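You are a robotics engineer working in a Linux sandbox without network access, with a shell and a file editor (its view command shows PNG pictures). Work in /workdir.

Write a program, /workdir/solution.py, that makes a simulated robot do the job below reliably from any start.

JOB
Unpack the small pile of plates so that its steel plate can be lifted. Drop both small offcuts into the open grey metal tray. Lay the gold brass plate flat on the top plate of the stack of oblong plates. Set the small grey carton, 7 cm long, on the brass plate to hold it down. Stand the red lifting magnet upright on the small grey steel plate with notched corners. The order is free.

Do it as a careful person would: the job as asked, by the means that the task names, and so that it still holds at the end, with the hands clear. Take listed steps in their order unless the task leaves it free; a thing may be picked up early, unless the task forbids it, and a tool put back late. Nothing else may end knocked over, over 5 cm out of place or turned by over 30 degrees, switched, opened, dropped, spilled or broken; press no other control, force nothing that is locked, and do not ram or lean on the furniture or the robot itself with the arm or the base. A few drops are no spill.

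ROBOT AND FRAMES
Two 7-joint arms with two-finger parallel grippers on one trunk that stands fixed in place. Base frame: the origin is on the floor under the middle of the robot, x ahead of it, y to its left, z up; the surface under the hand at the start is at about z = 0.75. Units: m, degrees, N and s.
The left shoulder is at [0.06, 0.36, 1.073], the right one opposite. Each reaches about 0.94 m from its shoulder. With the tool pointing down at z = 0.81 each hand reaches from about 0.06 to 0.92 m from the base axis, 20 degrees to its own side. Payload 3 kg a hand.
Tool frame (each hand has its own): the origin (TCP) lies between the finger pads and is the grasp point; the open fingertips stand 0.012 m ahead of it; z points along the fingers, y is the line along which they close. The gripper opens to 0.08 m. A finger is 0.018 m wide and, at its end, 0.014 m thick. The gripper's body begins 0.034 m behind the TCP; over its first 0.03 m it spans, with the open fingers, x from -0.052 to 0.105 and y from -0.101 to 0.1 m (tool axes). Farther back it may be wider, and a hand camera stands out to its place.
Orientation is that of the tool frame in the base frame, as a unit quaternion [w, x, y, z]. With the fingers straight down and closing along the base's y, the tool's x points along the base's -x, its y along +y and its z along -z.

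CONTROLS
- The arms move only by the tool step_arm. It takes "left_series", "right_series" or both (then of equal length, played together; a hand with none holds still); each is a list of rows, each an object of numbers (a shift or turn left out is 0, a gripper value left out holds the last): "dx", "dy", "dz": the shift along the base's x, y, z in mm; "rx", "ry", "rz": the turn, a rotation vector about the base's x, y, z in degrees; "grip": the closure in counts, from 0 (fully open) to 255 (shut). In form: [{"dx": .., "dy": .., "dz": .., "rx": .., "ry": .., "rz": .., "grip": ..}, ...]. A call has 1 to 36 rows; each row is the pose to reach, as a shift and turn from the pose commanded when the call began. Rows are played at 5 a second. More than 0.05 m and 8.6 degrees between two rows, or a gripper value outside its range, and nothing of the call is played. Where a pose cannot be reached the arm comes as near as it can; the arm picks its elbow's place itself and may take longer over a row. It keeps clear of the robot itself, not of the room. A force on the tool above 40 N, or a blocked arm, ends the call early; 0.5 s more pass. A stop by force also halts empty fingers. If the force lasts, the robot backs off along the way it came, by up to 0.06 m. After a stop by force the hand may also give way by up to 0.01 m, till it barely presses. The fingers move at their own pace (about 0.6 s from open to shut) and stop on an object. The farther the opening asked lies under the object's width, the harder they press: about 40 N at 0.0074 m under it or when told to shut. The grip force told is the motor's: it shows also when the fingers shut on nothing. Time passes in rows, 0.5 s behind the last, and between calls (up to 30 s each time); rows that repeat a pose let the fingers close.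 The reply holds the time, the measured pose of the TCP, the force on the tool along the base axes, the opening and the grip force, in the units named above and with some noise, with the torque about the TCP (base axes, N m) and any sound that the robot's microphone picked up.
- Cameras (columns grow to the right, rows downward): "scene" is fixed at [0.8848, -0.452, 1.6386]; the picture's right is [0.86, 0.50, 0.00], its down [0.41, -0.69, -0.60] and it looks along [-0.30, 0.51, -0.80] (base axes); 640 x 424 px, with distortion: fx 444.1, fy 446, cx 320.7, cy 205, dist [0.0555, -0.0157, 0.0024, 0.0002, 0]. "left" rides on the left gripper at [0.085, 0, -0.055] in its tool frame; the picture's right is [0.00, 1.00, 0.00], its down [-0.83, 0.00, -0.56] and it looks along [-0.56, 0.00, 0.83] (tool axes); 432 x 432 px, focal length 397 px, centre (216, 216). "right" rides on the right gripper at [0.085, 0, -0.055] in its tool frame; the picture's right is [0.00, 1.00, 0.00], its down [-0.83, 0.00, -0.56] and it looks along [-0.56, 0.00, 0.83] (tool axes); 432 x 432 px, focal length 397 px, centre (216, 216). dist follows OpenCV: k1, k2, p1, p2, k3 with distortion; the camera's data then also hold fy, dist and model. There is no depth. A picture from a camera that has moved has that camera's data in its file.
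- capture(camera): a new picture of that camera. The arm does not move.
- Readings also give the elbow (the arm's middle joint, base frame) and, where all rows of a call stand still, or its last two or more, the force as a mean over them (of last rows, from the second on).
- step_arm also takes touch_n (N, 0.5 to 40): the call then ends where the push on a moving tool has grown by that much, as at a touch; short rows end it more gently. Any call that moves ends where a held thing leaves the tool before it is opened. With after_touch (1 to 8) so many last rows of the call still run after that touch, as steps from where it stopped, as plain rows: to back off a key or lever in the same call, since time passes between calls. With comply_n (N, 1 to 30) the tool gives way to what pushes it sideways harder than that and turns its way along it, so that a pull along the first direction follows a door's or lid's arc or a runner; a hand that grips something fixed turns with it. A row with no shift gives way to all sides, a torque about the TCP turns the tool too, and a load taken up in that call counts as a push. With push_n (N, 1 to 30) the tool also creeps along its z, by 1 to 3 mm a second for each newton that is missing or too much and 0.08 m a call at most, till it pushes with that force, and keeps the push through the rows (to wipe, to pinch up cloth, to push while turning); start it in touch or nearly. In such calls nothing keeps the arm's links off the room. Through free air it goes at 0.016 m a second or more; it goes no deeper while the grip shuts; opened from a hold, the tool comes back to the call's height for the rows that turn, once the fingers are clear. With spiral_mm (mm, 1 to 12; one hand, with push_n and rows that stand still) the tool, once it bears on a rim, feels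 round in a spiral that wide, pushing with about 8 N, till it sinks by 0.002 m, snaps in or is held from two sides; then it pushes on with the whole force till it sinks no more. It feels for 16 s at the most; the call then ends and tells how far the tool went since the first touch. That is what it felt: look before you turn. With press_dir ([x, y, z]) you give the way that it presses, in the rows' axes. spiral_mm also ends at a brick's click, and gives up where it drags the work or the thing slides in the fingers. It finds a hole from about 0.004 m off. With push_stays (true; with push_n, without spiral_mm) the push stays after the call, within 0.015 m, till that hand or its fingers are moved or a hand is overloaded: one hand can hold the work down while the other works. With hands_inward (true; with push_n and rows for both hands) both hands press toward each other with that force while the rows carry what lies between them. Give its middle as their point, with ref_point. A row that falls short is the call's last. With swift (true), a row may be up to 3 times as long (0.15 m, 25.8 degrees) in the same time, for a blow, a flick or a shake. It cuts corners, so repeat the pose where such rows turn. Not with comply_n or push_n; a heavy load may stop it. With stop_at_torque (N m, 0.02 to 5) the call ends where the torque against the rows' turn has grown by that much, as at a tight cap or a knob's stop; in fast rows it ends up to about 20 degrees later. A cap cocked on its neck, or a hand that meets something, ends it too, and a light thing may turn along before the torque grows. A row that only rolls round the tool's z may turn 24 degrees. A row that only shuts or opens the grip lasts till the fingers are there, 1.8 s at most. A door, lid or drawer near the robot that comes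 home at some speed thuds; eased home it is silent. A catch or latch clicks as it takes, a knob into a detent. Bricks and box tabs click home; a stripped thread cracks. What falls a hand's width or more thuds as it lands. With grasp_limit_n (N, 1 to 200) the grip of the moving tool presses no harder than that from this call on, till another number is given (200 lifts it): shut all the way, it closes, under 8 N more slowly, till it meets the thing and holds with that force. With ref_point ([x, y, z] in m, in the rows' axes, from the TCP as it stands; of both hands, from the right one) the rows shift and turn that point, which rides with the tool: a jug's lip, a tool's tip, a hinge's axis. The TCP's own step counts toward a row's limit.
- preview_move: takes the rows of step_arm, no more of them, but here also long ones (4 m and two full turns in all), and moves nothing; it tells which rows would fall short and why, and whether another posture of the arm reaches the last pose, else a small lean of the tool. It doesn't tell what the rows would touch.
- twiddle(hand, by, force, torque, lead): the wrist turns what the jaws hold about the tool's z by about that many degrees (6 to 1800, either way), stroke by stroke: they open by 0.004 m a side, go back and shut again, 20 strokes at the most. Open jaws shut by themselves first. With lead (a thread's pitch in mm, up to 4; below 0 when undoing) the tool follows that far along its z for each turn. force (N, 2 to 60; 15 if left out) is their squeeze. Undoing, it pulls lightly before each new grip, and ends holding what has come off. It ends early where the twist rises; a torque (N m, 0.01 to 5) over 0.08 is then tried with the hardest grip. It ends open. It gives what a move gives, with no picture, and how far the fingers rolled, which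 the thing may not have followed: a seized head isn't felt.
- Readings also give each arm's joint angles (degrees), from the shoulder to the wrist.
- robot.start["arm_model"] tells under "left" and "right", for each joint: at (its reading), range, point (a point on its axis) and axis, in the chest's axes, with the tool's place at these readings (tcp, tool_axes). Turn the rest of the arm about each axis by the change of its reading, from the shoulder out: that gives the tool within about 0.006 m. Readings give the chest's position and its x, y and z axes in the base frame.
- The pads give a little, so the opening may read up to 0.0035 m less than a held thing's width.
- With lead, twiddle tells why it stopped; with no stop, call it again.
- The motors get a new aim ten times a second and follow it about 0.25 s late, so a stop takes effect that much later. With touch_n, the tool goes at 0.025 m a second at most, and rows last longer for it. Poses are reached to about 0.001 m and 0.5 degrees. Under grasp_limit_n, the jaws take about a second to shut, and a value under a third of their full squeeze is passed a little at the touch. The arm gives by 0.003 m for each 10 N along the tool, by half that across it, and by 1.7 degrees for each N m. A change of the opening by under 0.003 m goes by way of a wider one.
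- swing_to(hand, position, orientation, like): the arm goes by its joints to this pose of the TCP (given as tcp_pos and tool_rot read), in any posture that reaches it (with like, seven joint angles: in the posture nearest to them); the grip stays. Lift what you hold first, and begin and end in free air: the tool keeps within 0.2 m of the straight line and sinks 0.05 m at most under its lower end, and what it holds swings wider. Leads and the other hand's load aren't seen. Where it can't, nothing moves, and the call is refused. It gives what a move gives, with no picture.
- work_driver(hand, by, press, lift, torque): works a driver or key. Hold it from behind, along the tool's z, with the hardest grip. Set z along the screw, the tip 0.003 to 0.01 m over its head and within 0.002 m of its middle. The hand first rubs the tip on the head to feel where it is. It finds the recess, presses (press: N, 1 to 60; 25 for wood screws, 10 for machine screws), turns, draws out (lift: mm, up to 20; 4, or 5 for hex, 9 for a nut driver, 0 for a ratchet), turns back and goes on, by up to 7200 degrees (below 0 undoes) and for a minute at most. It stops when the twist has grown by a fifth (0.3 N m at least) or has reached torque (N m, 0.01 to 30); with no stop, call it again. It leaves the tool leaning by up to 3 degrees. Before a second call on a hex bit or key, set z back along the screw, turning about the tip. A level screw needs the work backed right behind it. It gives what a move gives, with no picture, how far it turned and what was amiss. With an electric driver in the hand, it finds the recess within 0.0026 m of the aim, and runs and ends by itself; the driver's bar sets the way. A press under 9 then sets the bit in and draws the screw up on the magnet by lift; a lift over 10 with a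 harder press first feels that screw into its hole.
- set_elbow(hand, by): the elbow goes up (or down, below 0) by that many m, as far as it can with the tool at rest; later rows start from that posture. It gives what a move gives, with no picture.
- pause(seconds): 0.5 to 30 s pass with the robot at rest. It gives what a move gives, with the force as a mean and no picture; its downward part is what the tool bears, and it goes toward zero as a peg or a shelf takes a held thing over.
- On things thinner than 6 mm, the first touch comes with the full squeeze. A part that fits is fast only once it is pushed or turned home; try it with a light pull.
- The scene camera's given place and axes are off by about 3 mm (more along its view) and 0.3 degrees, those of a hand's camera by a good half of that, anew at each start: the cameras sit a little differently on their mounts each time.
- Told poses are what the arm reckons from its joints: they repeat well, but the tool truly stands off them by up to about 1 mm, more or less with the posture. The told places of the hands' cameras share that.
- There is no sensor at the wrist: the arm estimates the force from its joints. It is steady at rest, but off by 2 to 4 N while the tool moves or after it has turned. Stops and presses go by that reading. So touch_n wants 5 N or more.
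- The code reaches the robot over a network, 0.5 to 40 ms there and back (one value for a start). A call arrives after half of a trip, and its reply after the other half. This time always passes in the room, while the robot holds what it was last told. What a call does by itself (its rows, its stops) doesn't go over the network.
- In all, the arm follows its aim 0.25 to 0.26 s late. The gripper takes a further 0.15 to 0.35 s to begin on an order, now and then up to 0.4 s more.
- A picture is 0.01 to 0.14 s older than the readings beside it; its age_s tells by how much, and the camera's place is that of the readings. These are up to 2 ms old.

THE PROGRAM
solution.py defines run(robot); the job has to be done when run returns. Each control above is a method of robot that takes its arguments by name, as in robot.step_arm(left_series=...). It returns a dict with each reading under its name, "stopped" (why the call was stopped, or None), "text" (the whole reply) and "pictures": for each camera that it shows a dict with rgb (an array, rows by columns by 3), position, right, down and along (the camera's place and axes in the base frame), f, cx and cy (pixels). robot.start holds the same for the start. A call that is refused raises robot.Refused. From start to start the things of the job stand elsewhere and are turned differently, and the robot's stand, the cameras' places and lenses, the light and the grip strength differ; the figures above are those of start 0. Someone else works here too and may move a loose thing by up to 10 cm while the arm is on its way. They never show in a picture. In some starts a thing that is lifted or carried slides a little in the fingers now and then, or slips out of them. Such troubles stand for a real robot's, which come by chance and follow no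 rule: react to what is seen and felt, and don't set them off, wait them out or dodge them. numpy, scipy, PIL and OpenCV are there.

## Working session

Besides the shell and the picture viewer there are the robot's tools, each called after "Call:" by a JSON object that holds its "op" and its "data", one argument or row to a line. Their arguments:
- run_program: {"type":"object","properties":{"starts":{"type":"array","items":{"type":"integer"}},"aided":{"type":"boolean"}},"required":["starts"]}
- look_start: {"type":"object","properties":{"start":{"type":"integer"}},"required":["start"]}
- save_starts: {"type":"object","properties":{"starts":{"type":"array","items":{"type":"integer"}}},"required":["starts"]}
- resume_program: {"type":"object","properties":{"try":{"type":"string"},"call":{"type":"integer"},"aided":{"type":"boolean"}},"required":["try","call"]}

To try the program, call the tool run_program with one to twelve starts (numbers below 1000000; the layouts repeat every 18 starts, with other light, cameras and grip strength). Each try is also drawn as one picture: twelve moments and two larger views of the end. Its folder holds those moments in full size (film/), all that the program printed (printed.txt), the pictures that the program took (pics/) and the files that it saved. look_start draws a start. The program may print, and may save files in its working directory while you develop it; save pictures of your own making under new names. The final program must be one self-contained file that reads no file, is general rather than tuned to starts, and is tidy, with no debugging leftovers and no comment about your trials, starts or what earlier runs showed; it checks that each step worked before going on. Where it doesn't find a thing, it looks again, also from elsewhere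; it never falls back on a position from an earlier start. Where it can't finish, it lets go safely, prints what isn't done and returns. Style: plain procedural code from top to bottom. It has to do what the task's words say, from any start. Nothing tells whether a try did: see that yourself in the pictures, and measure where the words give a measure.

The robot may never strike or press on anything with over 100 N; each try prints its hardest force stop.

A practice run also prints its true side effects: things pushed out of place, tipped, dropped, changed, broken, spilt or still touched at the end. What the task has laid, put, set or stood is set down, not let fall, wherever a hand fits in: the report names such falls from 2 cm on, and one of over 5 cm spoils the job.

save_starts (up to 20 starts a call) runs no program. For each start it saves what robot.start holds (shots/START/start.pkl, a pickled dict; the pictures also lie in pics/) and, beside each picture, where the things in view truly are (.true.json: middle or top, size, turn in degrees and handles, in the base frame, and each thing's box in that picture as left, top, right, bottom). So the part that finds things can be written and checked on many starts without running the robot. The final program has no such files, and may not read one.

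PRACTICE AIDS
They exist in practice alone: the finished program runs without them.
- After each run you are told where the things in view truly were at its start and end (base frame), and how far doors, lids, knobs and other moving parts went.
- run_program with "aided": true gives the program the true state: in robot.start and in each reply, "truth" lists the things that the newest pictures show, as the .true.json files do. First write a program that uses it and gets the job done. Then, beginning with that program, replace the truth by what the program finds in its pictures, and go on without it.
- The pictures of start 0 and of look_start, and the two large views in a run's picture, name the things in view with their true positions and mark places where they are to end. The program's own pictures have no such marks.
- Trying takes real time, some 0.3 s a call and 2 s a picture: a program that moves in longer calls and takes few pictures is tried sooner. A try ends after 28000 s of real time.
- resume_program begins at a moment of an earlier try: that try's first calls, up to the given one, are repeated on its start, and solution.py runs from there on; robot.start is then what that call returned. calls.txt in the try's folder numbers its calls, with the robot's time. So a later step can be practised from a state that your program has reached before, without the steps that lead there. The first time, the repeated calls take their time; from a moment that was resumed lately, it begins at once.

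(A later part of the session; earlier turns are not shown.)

View /workdir/dev/m0.png

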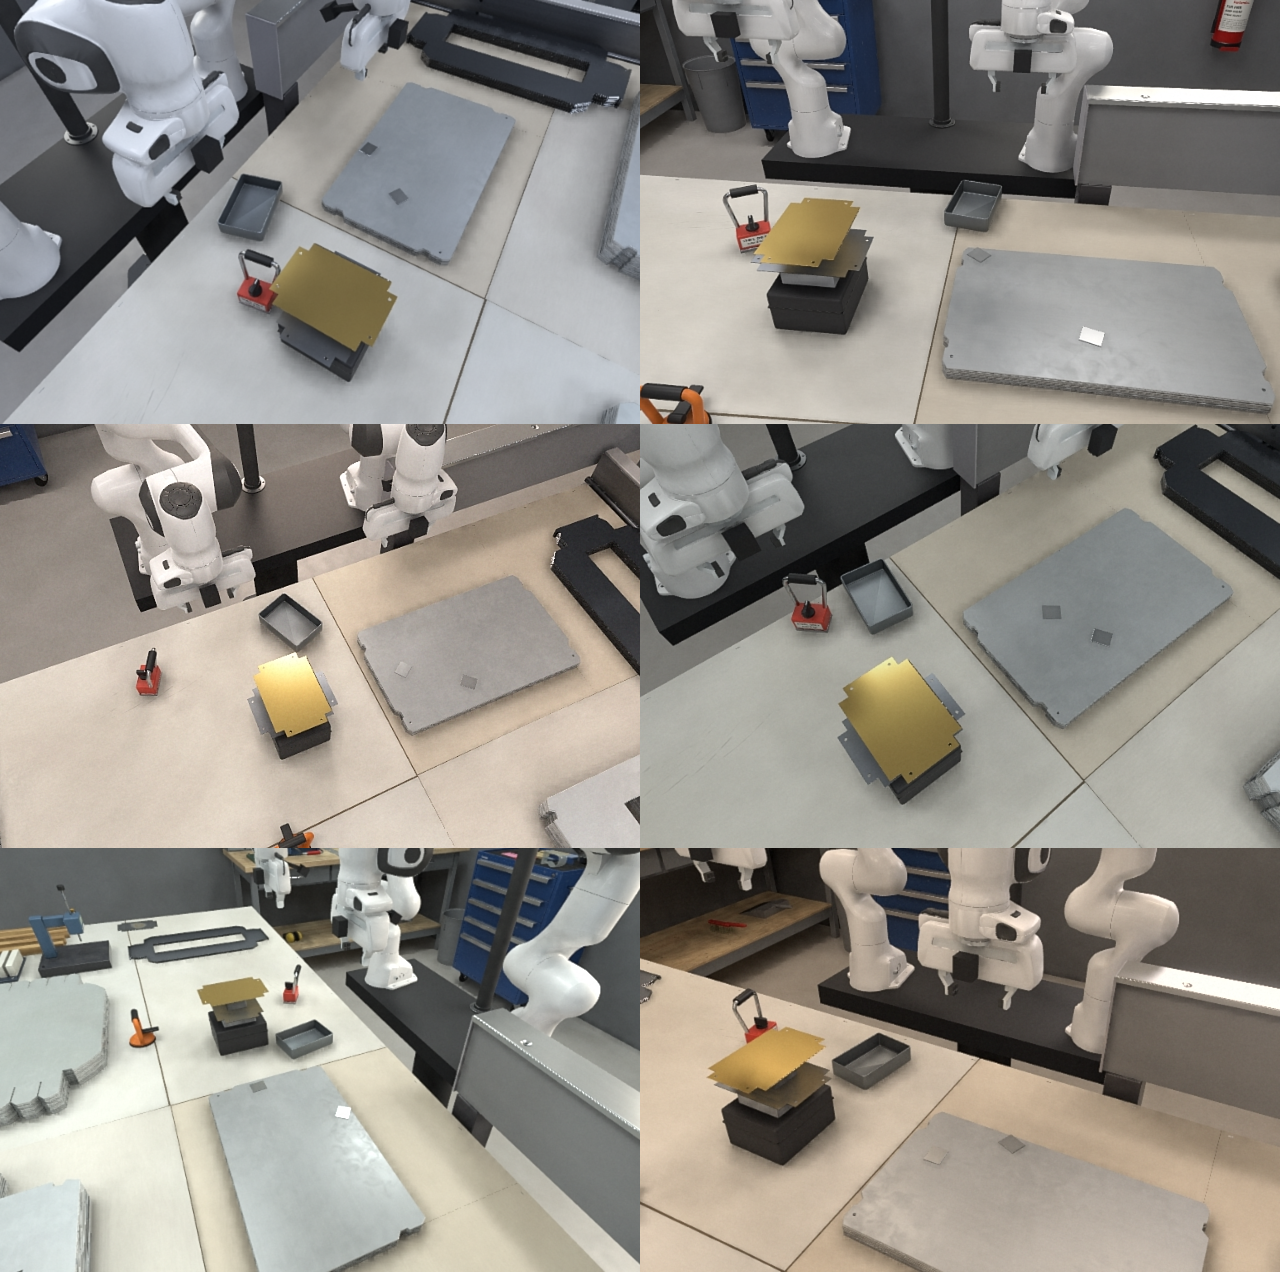

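View /workdir/dev/m1.png

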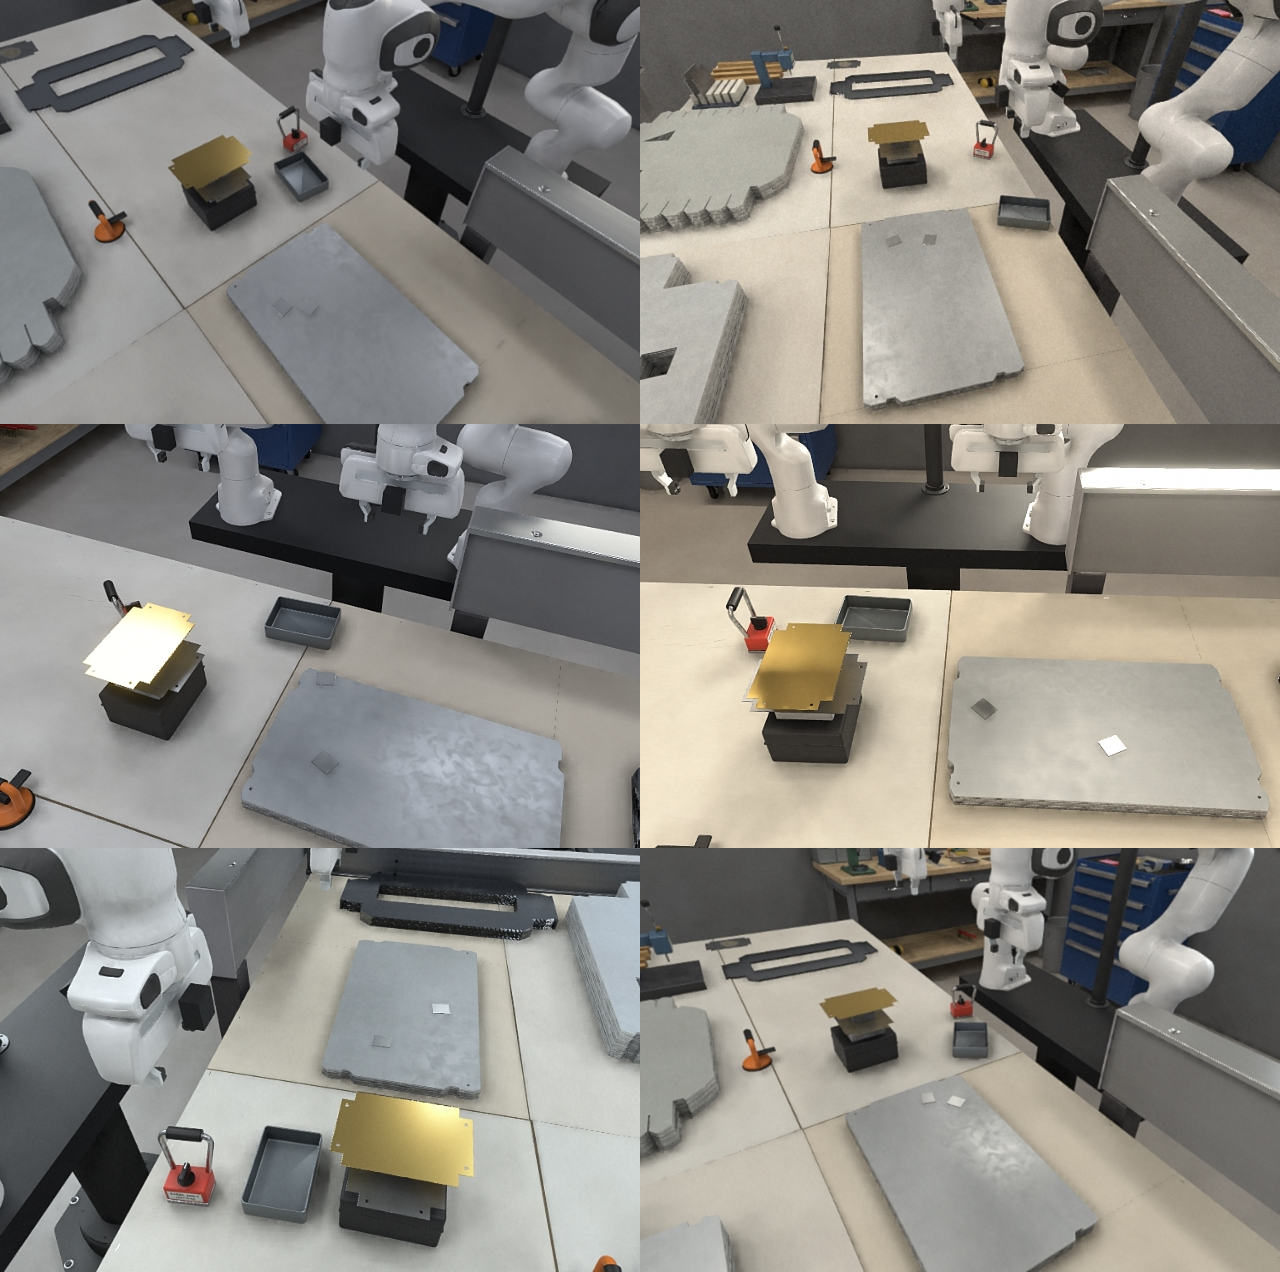

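View /workdir/dev/m2.png

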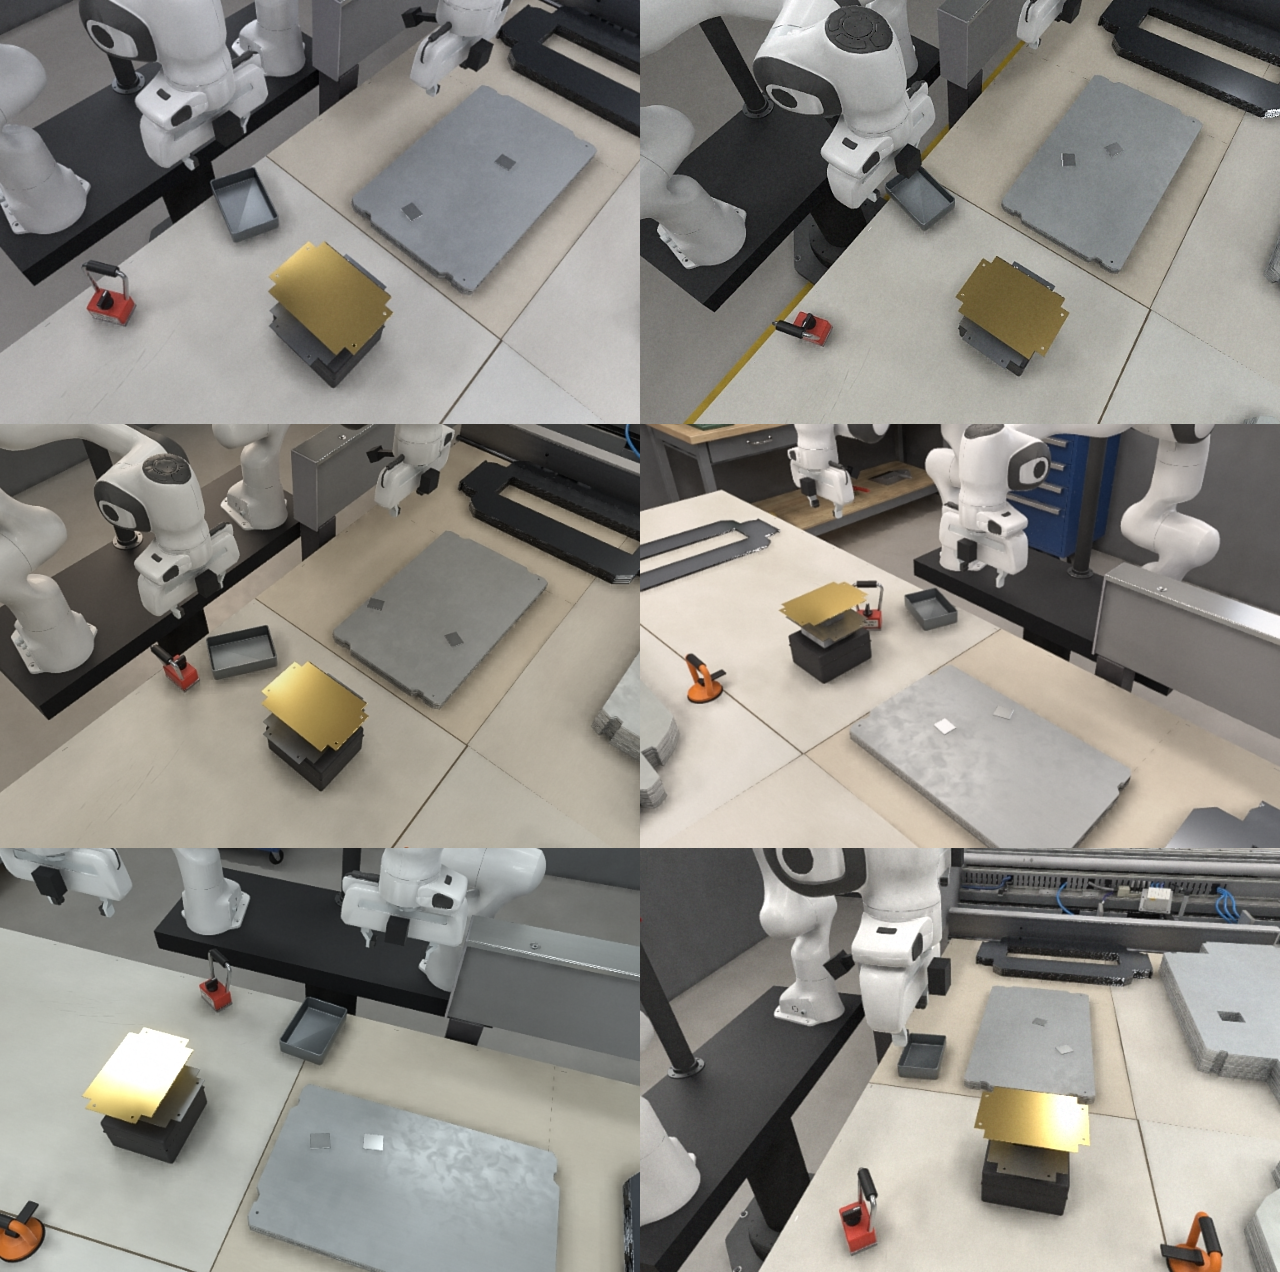

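```bash
cd /workdir; cat > dev/common.py <<'E'
import json,pickle,numpy as np,cv2
def load(s): return pickle.load(open(f'/workdir/shots/{s}/start.pkl','rb'))
def truth(s): return json.load(open(f'/workdir/shots/{s}/pics/000_scene.true.json'))['things']
def get(tr,name): 
    r=[t for t in tr if t['name']==name]
    return sorted(r,key=lambda t:-t['centre'][2])
def project(c,P):
    P=np.asarray(P,float); d=P-np.asarray(c['position'])
    z=d@np.asarray(c['along']); x=d@np.asarray(c['right'])/z; y=d@np.asarray(c['down'])/z
    k1,k2,p1,p2,k3=c.get('dist',np.zeros(5))
    r=x*x+y*y; g=1+r*(k1+r*(k2+r*k3))
    u=x*g+2*p1*x*y+p2*(r+2*x*x); v=y*g+p1*(r+2*y*y)+2*p2*x*y
    return np.stack([c['cx']+c['f']*u,c['cy']+c.get('fy',c['f'])*v],-1)
def ray(c,uv):
    K=np.array([[c['f'],0,c['cx']],[0,c.get('fy',c['f']),c['cy']],[0,0,1]])
    x,y=cv2.undistortPoints(np.array([[uv]],float),K,np.asarray(c.get('dist',np.zeros(5)),float))[0,0]
    d=np.asarray(c['along'])+x*np.asarray(c['right'])+y*np.asarray(c['down'])
    return np.asarray(c['position'],float),d/np.linalg.norm(d)
def tri(rays):
    A=sum(np.eye(3)-np.outer(d,d) for p,d in rays); b=sum((np.eye(3)-np.outer(d,d))@p for p,d in rays)
    X=np.linalg.solve(A,b); return X,[round(float(np.linalg.norm(np.cross(X-p,d))),4) for p,d in rays]
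def onplane(c,uv,z):
    p,d=ray(c,uv); return p+d*(z-p[2])/d[2]
E
cat > dev/t1.py <<'E'
from common import *
def R(s,uv):
    p,d=ray(load(s)['pictures']['scene'],uv); c=get(truth(s),'brass cover plate')[0]['centre']
    return p-np.array([c[0],c[1],0]),d
print('top front corner',tri([R(1,(1086-640,97)),R(5,(1114-640,978-848)),R(6,(484,162)),R(7,(1106-640,180)),R(8,(473,524-424)),R(4,(471,1017-848))]))
print('bottom front corner',tri([R(1,(1079-640,183)),R(5,(1101-640,1069-848)),R(6,(463,224)),R(7,(1090-640,248)),R(8,(452,609-424))]))
print('top back corner',tri([R(1,(1085-640,86)),R(5,(1123-640,963-848)),R(6,(508,146)),R(7,(1141-640,175)),R(8,(478,507-424))]))
print('suction',tri([R(6,(110,232)),R(7,(821-640,167)),R(4,(143,1040-848))]))
ims=[]
for s in (1,3,6,8,9,13):
    st=load(s); ims.append(np.hstack([st['pictures']['right']['rgb'],st['pictures']['left']['rgb']])[:,:,::-1])
cv2.imwrite('/workdir/dev/h.png',np.vstack([np.hstack(ims[i:i+2]) for i in (0,2,4)]))
E
cd dev; python3 t1.py
```

```text
top front corner (array([-0.45557628,  0.51800897,  1.0249174 ]), [0.003, 0.0098, 0.0095, 0.003, 0.01, 0.0141])
bottom front corner (array([-0.4656291 ,  0.52201752,  0.79263411]), [0.0142, 0.0138, 0.0058, 0.0039, 0.0045])
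top back corner (array([-0.54791554,  0.51729626,  1.02158727]), [0.0101, 0.0149, 0.0107, 0.0007, 0.0066])
suction (array([ 0.29310874, -0.11684546,  0.75299377]), [0.0057, 0.0043, 0.009])
```

View /workdir/dev/h.png

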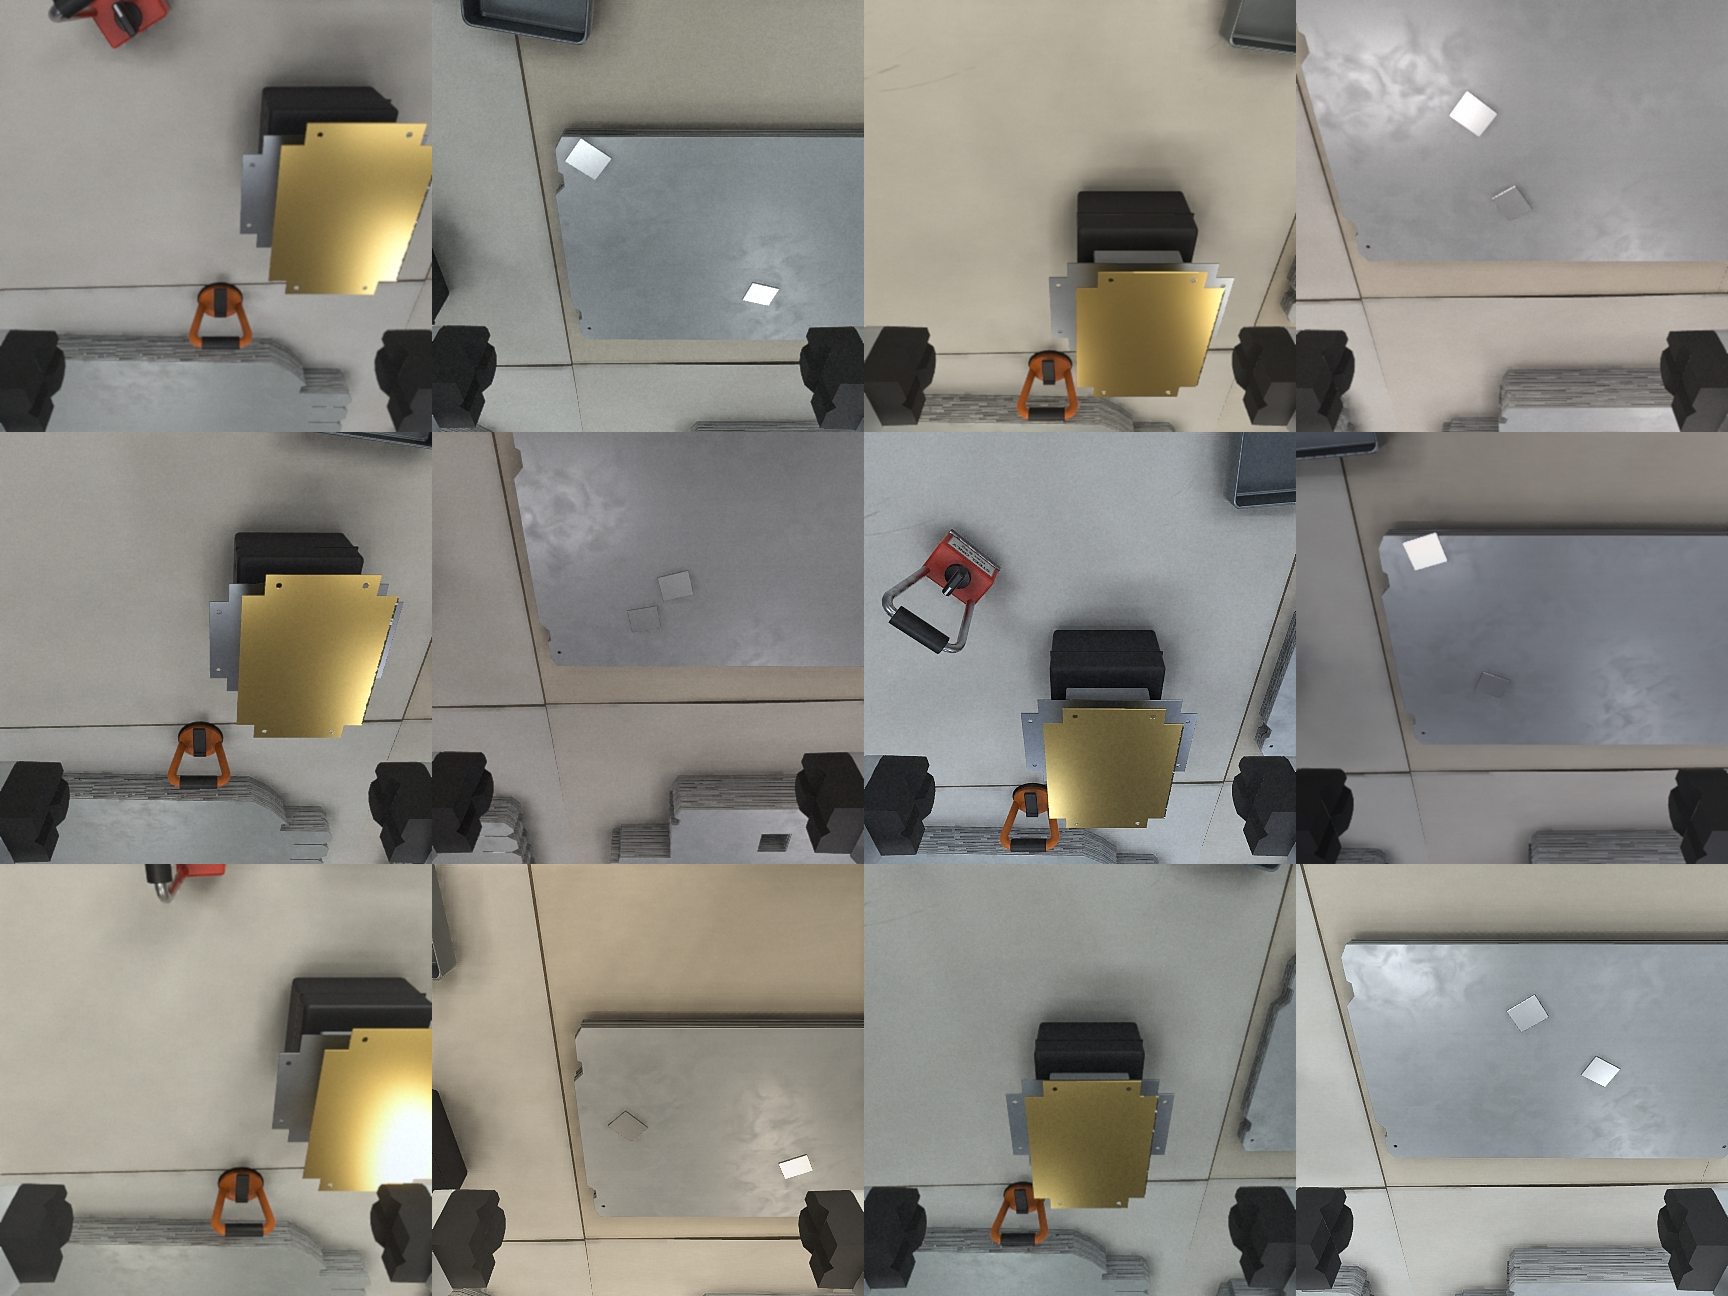

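```bash
cd /workdir/dev; cat > kin.py <<'E'
import numpy as np
from scipy.spatial.transform import Rotation as Ro
A=[0,0,0,.0825,-.0825,0,.088]; D=[0,0,.316,0,.384,0,0]; AL=np.radians([0,-90,90,90,-90,90,90])
LO=np.array([-164,-99,-164,6,-164,-33,-209.]); HI=np.array([164,99,164,174,164,179,119.])
def frames(hand,j):
    s=1 if hand=='right' else -1
    q=np.radians([s*j[0],j[1],s*j[2],-j[3],s*j[4],180-j[5],s*(j[6]+45)])
    T=np.eye(4); T[:3,3]=[.06,-.36*s,1.073]; F=[]
    for a,d,al,t in zip(A,D,AL,q):
        ca,sa,ct,st=np.cos(al),np.sin(al),np.cos(t),np.sin(t)
        T=T@np.array([[ct,-st,0,a],[st*ca,ct*ca,-sa,-d*sa],[st*sa,ct*sa,ca,d*ca],[0,0,0,1]]); F.append(T)
    t=-s*np.pi/4
    F.append(T@np.array([[np.cos(t),-np.sin(t),0,0],[np.sin(t),np.cos(t),0,0],[0,0,1,.207],[0,0,0,1]]))
    return F
def jac(hand,F):
    s=1 if hand=='right' else -1
    sg=np.array([s,1,s,-1,s,-1,s]); Z=np.array([f[:3,2] for f in F[:7]])*sg[:,None]; P=np.array([f[:3,3] for f in F[:7]])
    return np.vstack([np.cross(Z,F[7][:3,3]-P).T,Z.T])
def ik(hand,p,R,j0,it=60,pull=0.0,rest=None):
    j=np.array(j0,float)
    for k in range(it):
        F=frames(hand,j); e=np.r_[p-F[7][:3,3],Ro.from_matrix(R@F[7][:3,:3].T).as_rotvec()]
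        if np.linalg.norm(e)<1e-5 and (pull==0 or k>it*.7): break
        J=jac(hand,F); Ji=J.T@np.linalg.inv(J@J.T+1e-4*np.eye(6)); dq=Ji@e
        if pull and k<it*.7:
            u=(j-(LO+HI)/2)/((HI-LO)/2)
            g=-u**7 if rest is None else np.radians(rest-j)
            dq+=(np.eye(7)-Ji@J)@g*pull
        dq*=min(1,.4/max(1e-9,np.abs(dq).max()))
        j=np.clip(j+np.degrees(dq),LO,HI)
    return j,np.linalg.norm(e)
CAPS=[(2,(0,0,-.316),(0,0,-.05),.06),(3,(0,0,-.06),(0,0,.06),.06),(4,(0,0,-.31),(0,0,-.21),.06),(4,(0,.08,-.2),(0,.08,-.06),.03),(4,(0,.08,-.02),(0,.08,0),.05),(5,(0,0,-.02),(0,0,.01),.05),(5,(0,0,0),(.088,0,0),.05),(6,(0,0,-.04),(0,0,.08),.045),(6,(.04,.04,.08),(.045,.045,.08),.03)]
def spheres(hand,j):
    F=frames(hand,j); S=[]
    for i,a,b,r in CAPS:
        for t in np.linspace(0,1,4):
            S.append(np.r_[(F[i]@np.r_[np.array(a)*(1-t)+np.array(b)*t,1])[:3],r])
    return np.array(S)
def side(phi,pitch,camleft):
    phi,pitch=np.radians([phi,pitch])
    z=np.array([np.cos(phi)*np.cos(pitch),np.sin(phi)*np.cos(pitch),-np.sin(pitch)])
    x=np.array([-np.sin(phi),np.cos(phi),0])*(1 if camleft else -1)
    return np.stack([x,np.cross(z,x),z],1)
def down(yaw,lean=0):
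    return Ro.from_euler('ZY',[yaw,-lean],degrees=True).as_matrix()@np.diag([-1.,1,-1])
E
cat > t2.py <<'E'
from common import *; from kin import *
np.set_printoptions(precision=3,suppress=True,linewidth=160)
st=load(0)
for h in ('left','right'):
    F=frames(h,st['arm_model'][h]['at']); print(F[7][:3].ravel(),F[3][:3,3],st[h+'_tcp_pos'],st[h+'_elbow'])
rng=np.random.default_rng(0)
for hand,phis in (('right',(0,30,45,60,75,90)),('left',(0,-30,-60,-90))):
  for cl in (0,1):
    for phi in phis:
        for c in ((.73,-.2),(.78,-.1)):
            p=np.array([c[0]-.088,c[1]-.04*np.sign(phi),.932]); best=None
            for k in range(14):
                j,e=ik(hand,p,side(phi,0,cl),rng.uniform([-60,0,-90,40,-160,-20,-200],[60,70,90,140,160,120,110]),pull=.5)
                if e>1e-3: continue
                m=np.minimum(j-LO,HI-j).min(); S=spheres(hand,j); low=(S[:,2]-S[:,3]).min()
                sc=min(m,25)+low*200
                if best is None or sc>best[0]: best=(sc,j.round(),round(m),round(low,3))
            print(hand,'camleft',cl,'phi',phi,c,best and best[1:])
E
time python3 t2.py
```

```text
[ 1.     0.002 -0.     0.605  0.002 -1.     0.     0.216 -0.    -0.    -1.     1.136] [0.143 0.338 1.388] [0.605, 0.2158, 1.136] [0.1431, 0.338, 1.3881]
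[ 1.     0.     0.     0.502  0.    -1.     0.    -0.175  0.    -0.    -1.     1.139] [ 0.058 -0.348  1.399] [0.5023, -0.175, 1.1386] [0.0579, -0.348, 1.3992]
right camleft 0 phi 0 (0.73, -0.2) (array([  85.,   41.,  -60.,  135., -147.,   54.,  -71.]), 17, np.float64(0.838))
right camleft 0 phi 0 (0.78, -0.1) (array([  65.,   36.,  -37.,  119., -140.,   54.,  -92.]), 24, np.float64(0.838))
right camleft 0 phi 30 (0.73, -0.2) (array([ -69.,   56.,   69.,  134.,  141.,   43., -118.]), 23, np.float64(0.838))
right camleft 0 phi 30 (0.78, -0.1) (array([ -50.,   61.,   66.,  122.,  152.,   44., -126.]), 12, np.float64(0.838))
right camleft 0 phi 45 (0.73, -0.2) (array([ 19.,  22., -20., 136., 135.,  79., -69.]), 29, np.float64(0.838))
right camleft 0 phi 45 (0.78, -0.1) (array([-28.,  36.,  40., 121., 134.,  54., -87.]), 30, np.float64(0.838))
right camleft 0 phi 60 (0.73, -0.2) (array([ 107.,  -70., -105.,  128.,   76.,   26.,  -70.]), 29, np.float64(0.838))
right camleft 0 phi 60 (0.78, -0.1) (array([ 21.,  32., -15., 119., 127.,  78., -62.]), 37, np.float64(0.838))
right camleft 0 phi 75 (0.73, -0.2) (array([-69.,  64.,  68., 123.,  55.,  42., -51.]), 35, np.float64(0.838))
right camleft 0 phi 75 (0.78, -0.1) (array([ 126.,  -73., -109.,  112.,   55.,   32.,  -50.]), 26, np.float64(0.838))
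right camleft 0 phi 90 (0.73, -0.2) (array([ 32.,  50., -48., 109., 107., 121., -54.]), 49, np.float64(0.838))
right camleft 0 phi 90 (0.78, -0.1) (array([ 30.,  49., -36., 100., 111., 107., -49.]), 50, np.float64(0.838))
right camleft 1 phi 0 (0.73, -0.2) (array([  57.,   24.,  -35.,  138., -153.,   64.,   92.]), 11, np.float64(0.882))
right camleft 1 phi 0 (0.78, -0.1) (array([  65.,   36.,  -37.,  119., -140.,   54.,   88.]), 24, np.float64(0.882))
right camleft 1 phi 30 (0.73, -0.2) (array([-71.,  61.,  71., 134., 141.,  40.,  57.]), 23, np.float64(0.882))
right camleft 1 phi 30 (0.78, -0.1) (array([-52.,  65.,  68., 121., 152.,  42.,  49.]), 12, np.float64(0.882))
right camleft 1 phi 45 (0.73, -0.2) (array([-73.,  68.,  75., 129., 113.,  26.,  77.]), 31, np.float64(0.882))
right camleft 1 phi 45 (0.78, -0.1) (array([-44.,  50.,  59., 119., 130.,  42.,  82.]), 34, np.float64(0.882))
right camleft 1 phi 60 (0.73, -0.2) (array([-18.,  26.,  13., 129., 110.,  75., 112.]), 7, np.float64(0.882))
right camleft 1 phi 60 (0.78, -0.1) (array([-47.,  56.,  62., 115., 100.,  38., 102.]), 17, np.float64(0.882))
right camleft 1 phi 75 (0.73, -0.2) (array([ -79.,   96.,   77.,  127.,    1.,   27., -196.]), 3, np.float64(0.882))
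right camleft 1 phi 75 (0.78, -0.1) (array([ 119.,  -99., -100.,  116.,    2.,   19., -196.]), 0, np.float64(0.882))
right camleft 1 phi 90 (0.73, -0.2) (array([ -73.,   91.,   76.,  115.,    4.,   49., -196.]), 8, np.float64(0.882))
right camleft 1 phi 90 (0.78, -0.1) (array([ -56.,   92.,   77.,  105.,    7.,   42., -197.]), 7, np.float64(0.882))
left camleft 0 phi 0 (0.73, -0.2) (array([  59.,   51.,   -7.,   83., -113.,   62.,   52.]), 48, np.float64(0.882))
left camleft 0 phi 0 (0.78, -0.1) (array([  45.,   44.,   -1.,   95., -127.,   61.,   59.]), 37, np.float64(0.882))
left camleft 0 phi -30 (0.73, -0.2) (array([  66.,   44.,  -25.,   99., -157.,   47.,   91.]), 7, np.float64(0.882))
left camleft 0 phi -30 (0.78, -0.1) (array([  99.,   94.,  -79.,  100., -159.,   34., -199.]), 5, np.float64(0.834))
left camleft 0 phi -60 (0.73, -0.2) (array([ -9.,  65.,  59.,  94., 137.,  31.,  73.]), 27, np.float64(0.882))
left camleft 0 phi -60 (0.78, -0.1) (array([-25.,  71.,  68.,  96., 119.,  24.,  80.]), 28, np.float64(0.882))
left camleft 0 phi -90 (0.73, -0.2) None
left camleft 0 phi -90 (0.78, -0.1) (array([ -31.,   96.,   81.,   94.,    9.,   27., -198.]), 3, np.float64(0.834))
left camleft 1 phi 0 (0.73, -0.2) (array([  91.,   69.,  -57.,   83.,  -78.,   34., -125.]), 30, np.float64(0.882))
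left camleft 1 phi 0 (0.78, -0.1) (array([  43.,   44.,    1.,   95., -128.,   62., -122.]), 36, np.float64(0.882))
left camleft 1 phi -30 (0.73, -0.2) (array([  94.,   67.,  -61.,   95., -149.,   33.,  -59.]), 15, np.float64(0.882))
left camleft 1 phi -30 (0.78, -0.1) (array([  92.,   70.,  -66.,  103., -161.,   42.,  -43.]), 3, np.float64(0.882))
left camleft 1 phi -60 (0.73, -0.2) (array([  -6.,   60.,   54.,   95.,  138.,   34., -102.]), 26, np.float64(0.882))
left camleft 1 phi -60 (0.78, -0.1) (array([ -2.,  46.,  35., 101., 131.,  46., -80.]), 33, np.float64(0.882))
left camleft 1 phi -90 (0.73, -0.2) (array([ 35.,  48.,  -6.,  89., 116.,  72., -50.]), 48, np.float64(0.882))
left camleft 1 phi -90 (0.78, -0.1) (array([-21.,  70.,  61.,  90.,  59.,  41., -44.]), 29, np.float64(0.882))
real	0m5.388s
user	0m5.391s
sys	0m0.112s
```

```bash
cd /workdir/dev; sed -i 's/t=-s\*np.pi\/4$/t=-s*np.pi\/4+np.pi/' kin.py; cat >> kin.py <<'E'
def boxdist(S,lo,hi):
    d=np.maximum(np.maximum(np.array(lo)-S[:,:3],S[:,:3]-np.array(hi)),0); return (np.linalg.norm(d,axis=1)-S[:,3]).min()
def guard(j,c): return boxdist(spheres('left',j),(c[0]-.55,c[1]+.518,.75),(c[0]-.455,2,1.025))
def Rx(a): return Ro.from_euler('x',a,degrees=True).as_matrix()
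def Rz(a): return Ro.from_euler('z',a,degrees=True).as_matrix()
E
cat > t3.py <<'E'
from common import *; from kin import *
np.set_printoptions(precision=3,suppress=True,linewidth=160)
j0=np.array([10.5,.6,4.4,108,0,71,15])
def path(j,p1,R1,c):
    F=frames('left',j)[7]; p0,R0=F[:3,3],F[:3,:3]; w=Ro.from_matrix(R1@R0.T).as_rotvec()
    for t in np.linspace(0,1,12)[1:]:
        j,e=ik('left',p0+(p1-p0)*t,Ro.from_rotvec(w*t).as_matrix()@R0,j)
    S=spheres('left',j)
    print('  ',p1,j.round(),'err %.4f guard %.3f low %.3f'%(e,guard(j,c),(S[:,2]-S[:,3]).min())); return j
for c in ((.73,-.1),(.78,-.2),(.78,-.1)):
    print(c)
    j=path(j0,np.array([c[0],c[1]+.063,.932]),Rx(-80)@down(0),c)
    j=path(j,np.array([c[0]-.014,c[1]+.527+.04,.853]),Rx(-55)@down(0),c)
    j=path(j,np.array([c[0]-.014,c[1]+.527+.04,.81]),Rx(-30)@down(0),c)
print('offcuts')
for s in range(18):
    tr=truth(s); c=get(tr,'brass cover plate')[0]['centre']
    for o in get(tr,'aluminium offcut'):
        p=np.array(o['centre']); p[2]=.789
        if np.hypot(p[0]-.06,p[1]-.36)>.745:
            path(j0,p,down(0),c); path(j0,p,down(0,10),c)
E
python3 t3.py
cat > t4.py <<'E'
from common import *
def ortho(c,ctr,z,half,res):
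    n=int(half/res); a=np.arange(-n,n+1)*res
    X,Y=np.meshgrid(ctr[0]+a,ctr[1]+a,indexing='ij')
    uv=project(c,np.stack([X,Y,np.full_like(X,z)],-1)).astype(np.float32)
    return cv2.remap(c['rgb'],uv[...,0],uv[...,1],cv2.INTER_CUBIC)
if __name__=='__main__':
    a=ortho(load(6)['pictures']['right'],(.78,-.2),.932,.125,.0005)
    b=ortho(load(13)['pictures']['scene'],(.766,.377),.777,.3125,.00125)
    c=cv2.resize(load(8)['pictures']['right']['rgb'][80:240,0:160],(501,501),interpolation=cv2.INTER_CUBIC)
    cv2.imwrite('o.png',np.hstack([a,b,c])[:,:,::-1])
E
python3 t4.py
```

```text
(0.73, -0.1)
   [ 0.73  -0.037  0.932] [  2.  52.  24.  82.  80.  58. -40.] err 0.0000 guard 0.069 low 0.909
   [0.716 0.467 0.853] [-22.  50.   0.  80.  50.  82. -45.] err 0.0000 guard 0.063 low 0.881
   [0.716 0.467 0.81 ] [-10.  46.  -7.  90.  40.  60. -41.] err 0.0000 guard 0.072 low 0.875
(0.78, -0.2)
   [ 0.78  -0.137  0.932] [ 13.  73.  29.  46.  65.  54. -23.] err 0.0000 guard 0.017 low 0.879
   [0.766 0.367 0.853] [-20.  54.  10.  76.  48.  74. -37.] err 0.0000 guard 0.083 low 0.881
   [0.766 0.367 0.81 ] [ -7.  50.   1.  83.  36.  57. -29.] err 0.0000 guard 0.086 low 0.875
(0.78, -0.1)
   [ 0.78  -0.037  0.932] [  3.  62.  25.  66.  72.  59. -32.] err 0.0000 guard 0.077 low 0.897
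   [0.766 0.467 0.853] [-23.  61.   3.  63.  47.  85. -38.] err 0.0000 guard 0.069 low 0.881
   [0.766 0.467 0.81 ] [-11.  54.  -5.  75.  37.  65. -35.] err 0.0000 guard 0.087 low 0.875
offcuts
   [0.814 0.273 0.789] [ 6. 60.  1. 67. -1. 53.  7.] err 0.0000 guard 0.042 low 0.871
   [0.814 0.273 0.789] [ 6. 55.  1. 80. -3. 35.  9.] err 0.0000 guard 0.050 low 0.869
   [0.801 0.236 0.789] [ 8. 58.  2. 71. -2. 51. 10.] err 0.0000 guard 0.075 low 0.871
   [0.801 0.236 0.789] [ 9. 53.  1. 83. -4. 34. 13.] err 0.0000 guard 0.082 low 0.869
   [0.85  0.196 0.789] [12. 79.  0. 32. -0. 70. 12.] err 0.0042 guard 0.005 low 0.871
   [0.85  0.196 0.789] [11. 66.  2. 59. -5. 46. 15.] err 0.0000 guard 0.056 low 0.869
   [0.809 0.182 0.789] [12. 63.  3. 62. -3. 56. 15.] err 0.0000 guard 0.068 low 0.871
   [0.809 0.182 0.789] [12. 57.  2. 76. -6. 38. 18.] err 0.0000 guard 0.077 low 0.869
   [0.816 0.401 0.789] [-2. 59. -1. 68.  1. 53. -4.] err 0.0000 guard 0.072 low 0.871
   [0.816 0.401 0.789] [-3. 54. -0. 81.  1. 35. -4.] err 0.0000 guard 0.080 low 0.869
   [0.842 0.314 0.789] [ 3. 67.  1. 54. -1. 59.  4.] err 0.0000 guard 0.052 low 0.871
   [0.842 0.314 0.789] [ 3. 60.  1. 71. -2. 40.  4.] err 0.0000 guard 0.072 low 0.869
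   [0.854 0.246 0.789] [ 8. 78.  2. 33. -2. 69.  9.] err 0.0000 guard 0.009 low 0.871
   [0.854 0.246 0.789] [ 8. 64.  1. 62. -3. 44. 10.] err 0.0000 guard 0.064 low 0.869
```

View /workdir/dev/o.png

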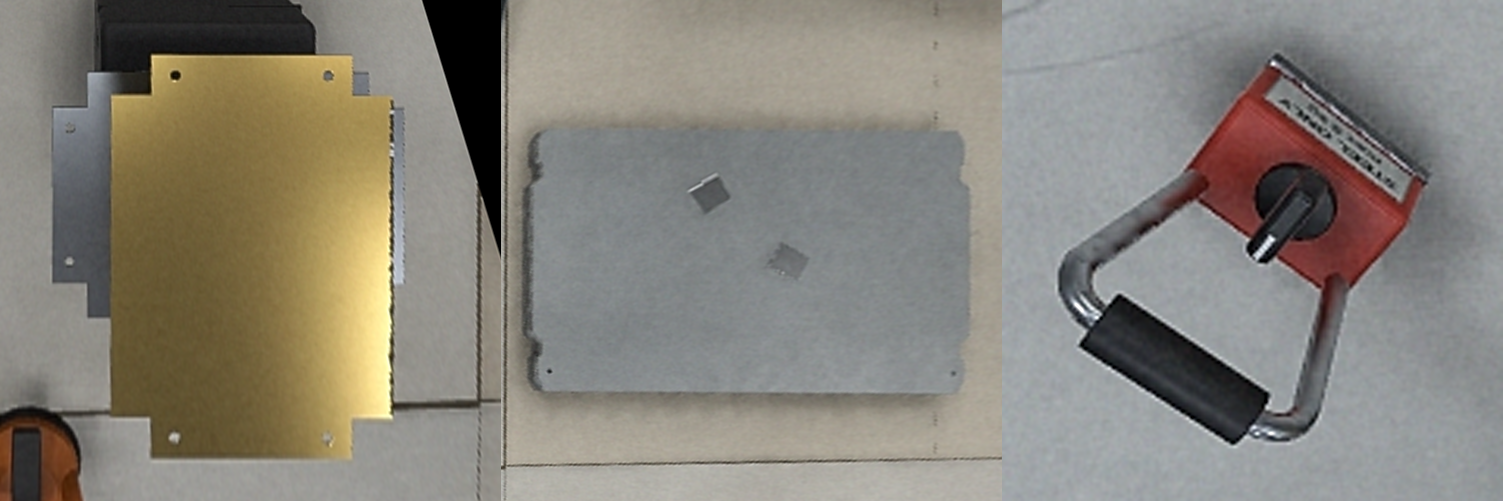

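```bash
cd /workdir; cat > solution.py <<'E'
import numpy as np
from scipy.spatial.transform import Rotation

now = {}
seen = {}
UP = np.array([0, 0, 1.0])

def note(reply, tag=''):
    now.update(reply)
    for t in reply.get('truth', []) or []:
        pass
    tr = reply.get('truth')
    if tr:
        if isinstance(tr, dict): tr = tr['things']
        for n in set(t['name'] for t in tr):
            seen[n] = sorted([t for t in tr if t['name'] == n], key=lambda t: -t['centre'][2])
    return reply

def show(hand, tag):
    print(tag, 't', now['clock'], hand, now[hand + '_tcp_pos'], 'F', now[hand + '_ft_force'], 'M', now[hand+'_moment'], 'gap', now[hand + '_finger_gap'], now[hand + '_finger_force'], 'J', now[hand + '_joint angles'], now['stopped'], list(now['pictures']))

def turn(axis, deg):
    return Rotation.from_rotvec(np.radians(deg) * np.asarray(axis, float)).as_matrix()

def down(yaw=0, lean=0):
    return turn(UP, yaw) @ turn([0, 1, 0], -lean) @ np.diag([-1.0, 1, -1])

def pose(hand):
    w, x, y, z = now[hand + '_tool_rot']
    return np.array(now[hand + '_tcp_pos']), Rotation.from_quat([x, y, z, w]).as_matrix()

def move(robot, hand, pos, rot=None, speed=0.2, grip=None, tag='', **opt):
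    p, r = pose(hand)
    shift = np.asarray(pos) - p
    spin = np.zeros(3) if rot is None else Rotation.from_matrix(rot @ r.T).as_rotvec(degrees=True)
    n = int(max(np.linalg.norm(shift) / (speed / 5), np.linalg.norm(spin) / min(8, 60 * speed))) + 1
    if n > 36:
        move(robot, hand, p + shift / 2, Rotation.from_rotvec(spin / 2, degrees=True).as_matrix() @ r, speed, grip, **opt)
        return move(robot, hand, pos, rot, speed, grip, tag, **opt)
    rows = [dict(zip(('dx', 'dy', 'dz', 'rx', 'ry', 'rz'), map(float, np.r_[shift * 1000, spin] * k / n))) for k in range(1, n + 1)]
    if grip is not None:
        rows[0]['grip'] = int(round(255 * (1 - grip / 0.08)))
    rep = note(robot.step_arm(**{hand + '_series': rows}, **opt))
    show(hand, tag + ' err %.1f' % (1000 * np.linalg.norm(pose(hand)[0] - pos)))
    return rep

def fingers(robot, hand, gap, **opt):
    rep = note(robot.step_arm(**{hand + '_series': [{'grip': int(round(255 * (1 - gap / 0.08)))}]}, **opt))
    show(hand, 'fingers')
    return rep

def look(robot, cam):
    return note(robot.capture(camera=cam))['pictures'][cam]

def wrap(a, period):
    return (a + period / 2) % period - period / 2

def tell(n):
    print('   TRUE', [{k: t[k] for k in ('name', 'centre', 'yaw', 'tilt', 'foot_top_z')} for t in seen.get(n, [])])

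def run(robot):
    note(robot.start)
    pile = np.array(seen['brass cover plate'][0]['centre'])
    stack = np.array(seen['oblong aluminium plate'][0]['centre']); stack[2] = 0.777
    tray = np.array(seen['scrap tray'][0]['centre'])
    rep = move(robot, 'right', [0.45, -0.5, 1.15], down(30), tag='park')
    print(rep['text'], rep.keys())
    for o in list(seen['aluminium offcut']):
        c = np.array(o['centre']); yaw = wrap(o['yaw'], 90)
        lean = 10 if np.hypot(c[0] - .06, c[1] - .36) > .77 else 0
        R = down(yaw, lean)
        move(robot, 'left', c - R[:, 2] * .11, R, grip=0.06, tag='hover')
        look(robot, 'left')
        move(robot, 'left', c - R[:, 2] * .02, R, tag='near')
        rep = move(robot, 'left', c - R[:, 2] * .004, R, speed=0.01, touch_n=6, tag='touch')
        print(rep['text'])
        rep = fingers(robot, 'left', 0)
        print(rep['text'])
        move(robot, 'left', c - R[:, 2] * .11, R, tag='lift')
        look(robot, 'left'); tell('aluminium offcut')
        move(robot, 'left', [.6, .25, 1.0], down(0), tag='up')
        move(robot, 'left', [*tray[:2], 1.0], down(0), tag='over tray')
        look(robot, 'left')
        move(robot, 'left', [*tray[:2], .79], down(0), tag='in tray')
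        rep = fingers(robot, 'left', 0.06)
        print(rep['text'])
        move(robot, 'left', [*tray[:2], 1.0], down(0), tag='over tray')
    look(robot, 'left')
    R = turn([1, 0, 0], -80) @ down(0)
    g = pile + [0, 0.063, 0]
    move(robot, 'left', g + [0, 0.1, .08], R, grip=0.024, tag='side')
    move(robot, 'left', g + [0, 0.04, .0], R, tag='pre')
    look(robot, 'left')
    move(robot, 'left', g, R, touch_n=8, tag='in')
    look(robot, 'left'); look(robot, 'scene')
    fingers(robot, 'left', 0)
    look(robot, 'scene'); tell('brass cover plate'); tell('small carton')
    move(robot, 'left', g + [0, 0, .05], R, speed=.05, tag='lift')
    look(robot, 'left'); look(robot, 'scene'); tell('brass cover plate'); tell('small carton')
    edge = stack + [0, -0.09, 0]
    def at(th, plate, h=0):
        Rr = turn([1, 0, 0], -90 + th) @ down(0)
        return edge + UP * h - Rr[:, 2] * .133, Rr
    move(robot, 'left', *at(10, 0, .18), speed=.12, tag='carry')
    move(robot, 'left', *at(36, 0, .015), speed=.1, tag='tilt')
    look(robot, 'left'); look(robot, 'scene'); tell('brass cover plate')
    move(robot, 'left', *at(36, 0, -.002), speed=.02, touch_n=6, tag='edge down')
    look(robot, 'scene'); tell('brass cover plate')
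    for gap in (0.01, 0.04, 0.08):
        fingers(robot, 'left', gap)
        look(robot, 'scene'); tell('brass cover plate')
    look(robot, 'left')
    for th, a in ((45, 14), (55, 9)):
        Rr = turn([1, 0, 0], -90 + th) @ down(0)
        near = edge + .14 * np.array([0, np.cos(np.radians(a)), np.sin(np.radians(a))])
        move(robot, 'left', near - Rr[:, 1] * .04, Rr, speed=.04, tag='lower')
        look(robot, 'scene'); tell('brass cover plate')
    move(robot, 'left', pose('left')[0] + [0, .03, 0], speed=.03, tag='out')
    look(robot, 'scene'); tell('brass cover plate')
    move(robot, 'left', pose('left')[0] + [0, .0, .15], tag='up')
    move(robot, 'left', [.6, .35, 1.05], down(0), tag='park')
    look(robot, 'left')
    move(robot, 'right', pile + [0, 0, .12], down(90), tag='hover carton')
    look(robot, 'right'); tell('small carton'); tell('steel cover plate')
    o = seen['small carton'][0]; c = np.array(o['centre']); R = down(90 + wrap(o['yaw'] - 90, 180))
    move(robot, 'right', c, R, tag='at carton')
    fingers(robot, 'right', 0)
    move(robot, 'right', c + [0, 0, .08], R, tag='lift')
    look(robot, 'right'); tell('small carton')
    relay = np.array([.55, .0, .7725])
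    move(robot, 'right', [*relay[:2], .99], down(0), tag='over relay')
    move(robot, 'right', relay + [0, 0, .01], down(0), tag='relay')
    move(robot, 'right', relay - [0, 0, .01], down(0), speed=.02, touch_n=6, tag='relay')
    fingers(robot, 'right', 0.08)
    move(robot, 'right', [*relay[:2], 1.0], down(0), tag='over relay')
    m = seen['lifting magnet'][0]; h = np.array(m['handles'][0]); Rm = down(wrap(m['yaw'], 180))
    move(robot, 'right', [0.45, -0.5, 1.15], down(30), tag='park')
    move(robot, 'left', relay + [0, 0, .14], down(0), tag='hover relay')
    look(robot, 'left'); tell('small carton')
    c = np.array(seen['small carton'][0]['centre'])
    move(robot, 'left', c, down(0), tag='at')
    fingers(robot, 'left', 0)
    move(robot, 'left', c + [0, 0, .1], down(0), tag='lift')
    b = np.array(seen['brass cover plate'][0]['centre'])
    move(robot, 'left', b + [0, 0, .09], down(0), tag='over')
    move(robot, 'left', b + [0, 0, .033], down(0), tag='over')
    move(robot, 'left', b + [0, 0, .013], down(0), speed=.02, touch_n=6, tag='set')
    fingers(robot, 'left', 0.08)
    move(robot, 'left', b + [0, 0, .16], down(0), tag='up')
    look(robot, 'left')
    move(robot, 'left', [.6, .35, 1.1], down(0), tag='park')
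    move(robot, 'right', h + [0, 0, .1], Rm, tag='hover magnet')
    look(robot, 'right')
    m = seen['lifting magnet'][0]; h = np.array(m['handles'][0]); Rm = down(wrap(m['yaw'], 180))
    move(robot, 'right', h, Rm, tag='at magnet')
    fingers(robot, 'right', 0)
    look(robot, 'right')
    move(robot, 'right', h + [0, 0, .17], Rm, speed=.1, tag='lift')
    look(robot, 'right'); tell('lifting magnet')
    s = np.array(seen['steel cover plate'][0]['centre'])
    goal = np.r_[s[:2] + (h - m['centre'])[:2], h[2] + .1365]
    move(robot, 'right', goal + [0, 0, .03], Rm, speed=.1, tag='over')
    look(robot, 'right'); tell('lifting magnet')
    move(robot, 'right', goal - [0, 0, .01], Rm, speed=.02, touch_n=8, tag='set')
    fingers(robot, 'right', 0.08)
    move(robot, 'right', goal + [-.03, 0, .06], Rm, speed=.1, tag='up')
    move(robot, 'right', [0.5, -0.3, 1.15], down(20), tag='park')
    look(robot, 'right'); look(robot, 'scene')
E
```

```text
(no output)
```

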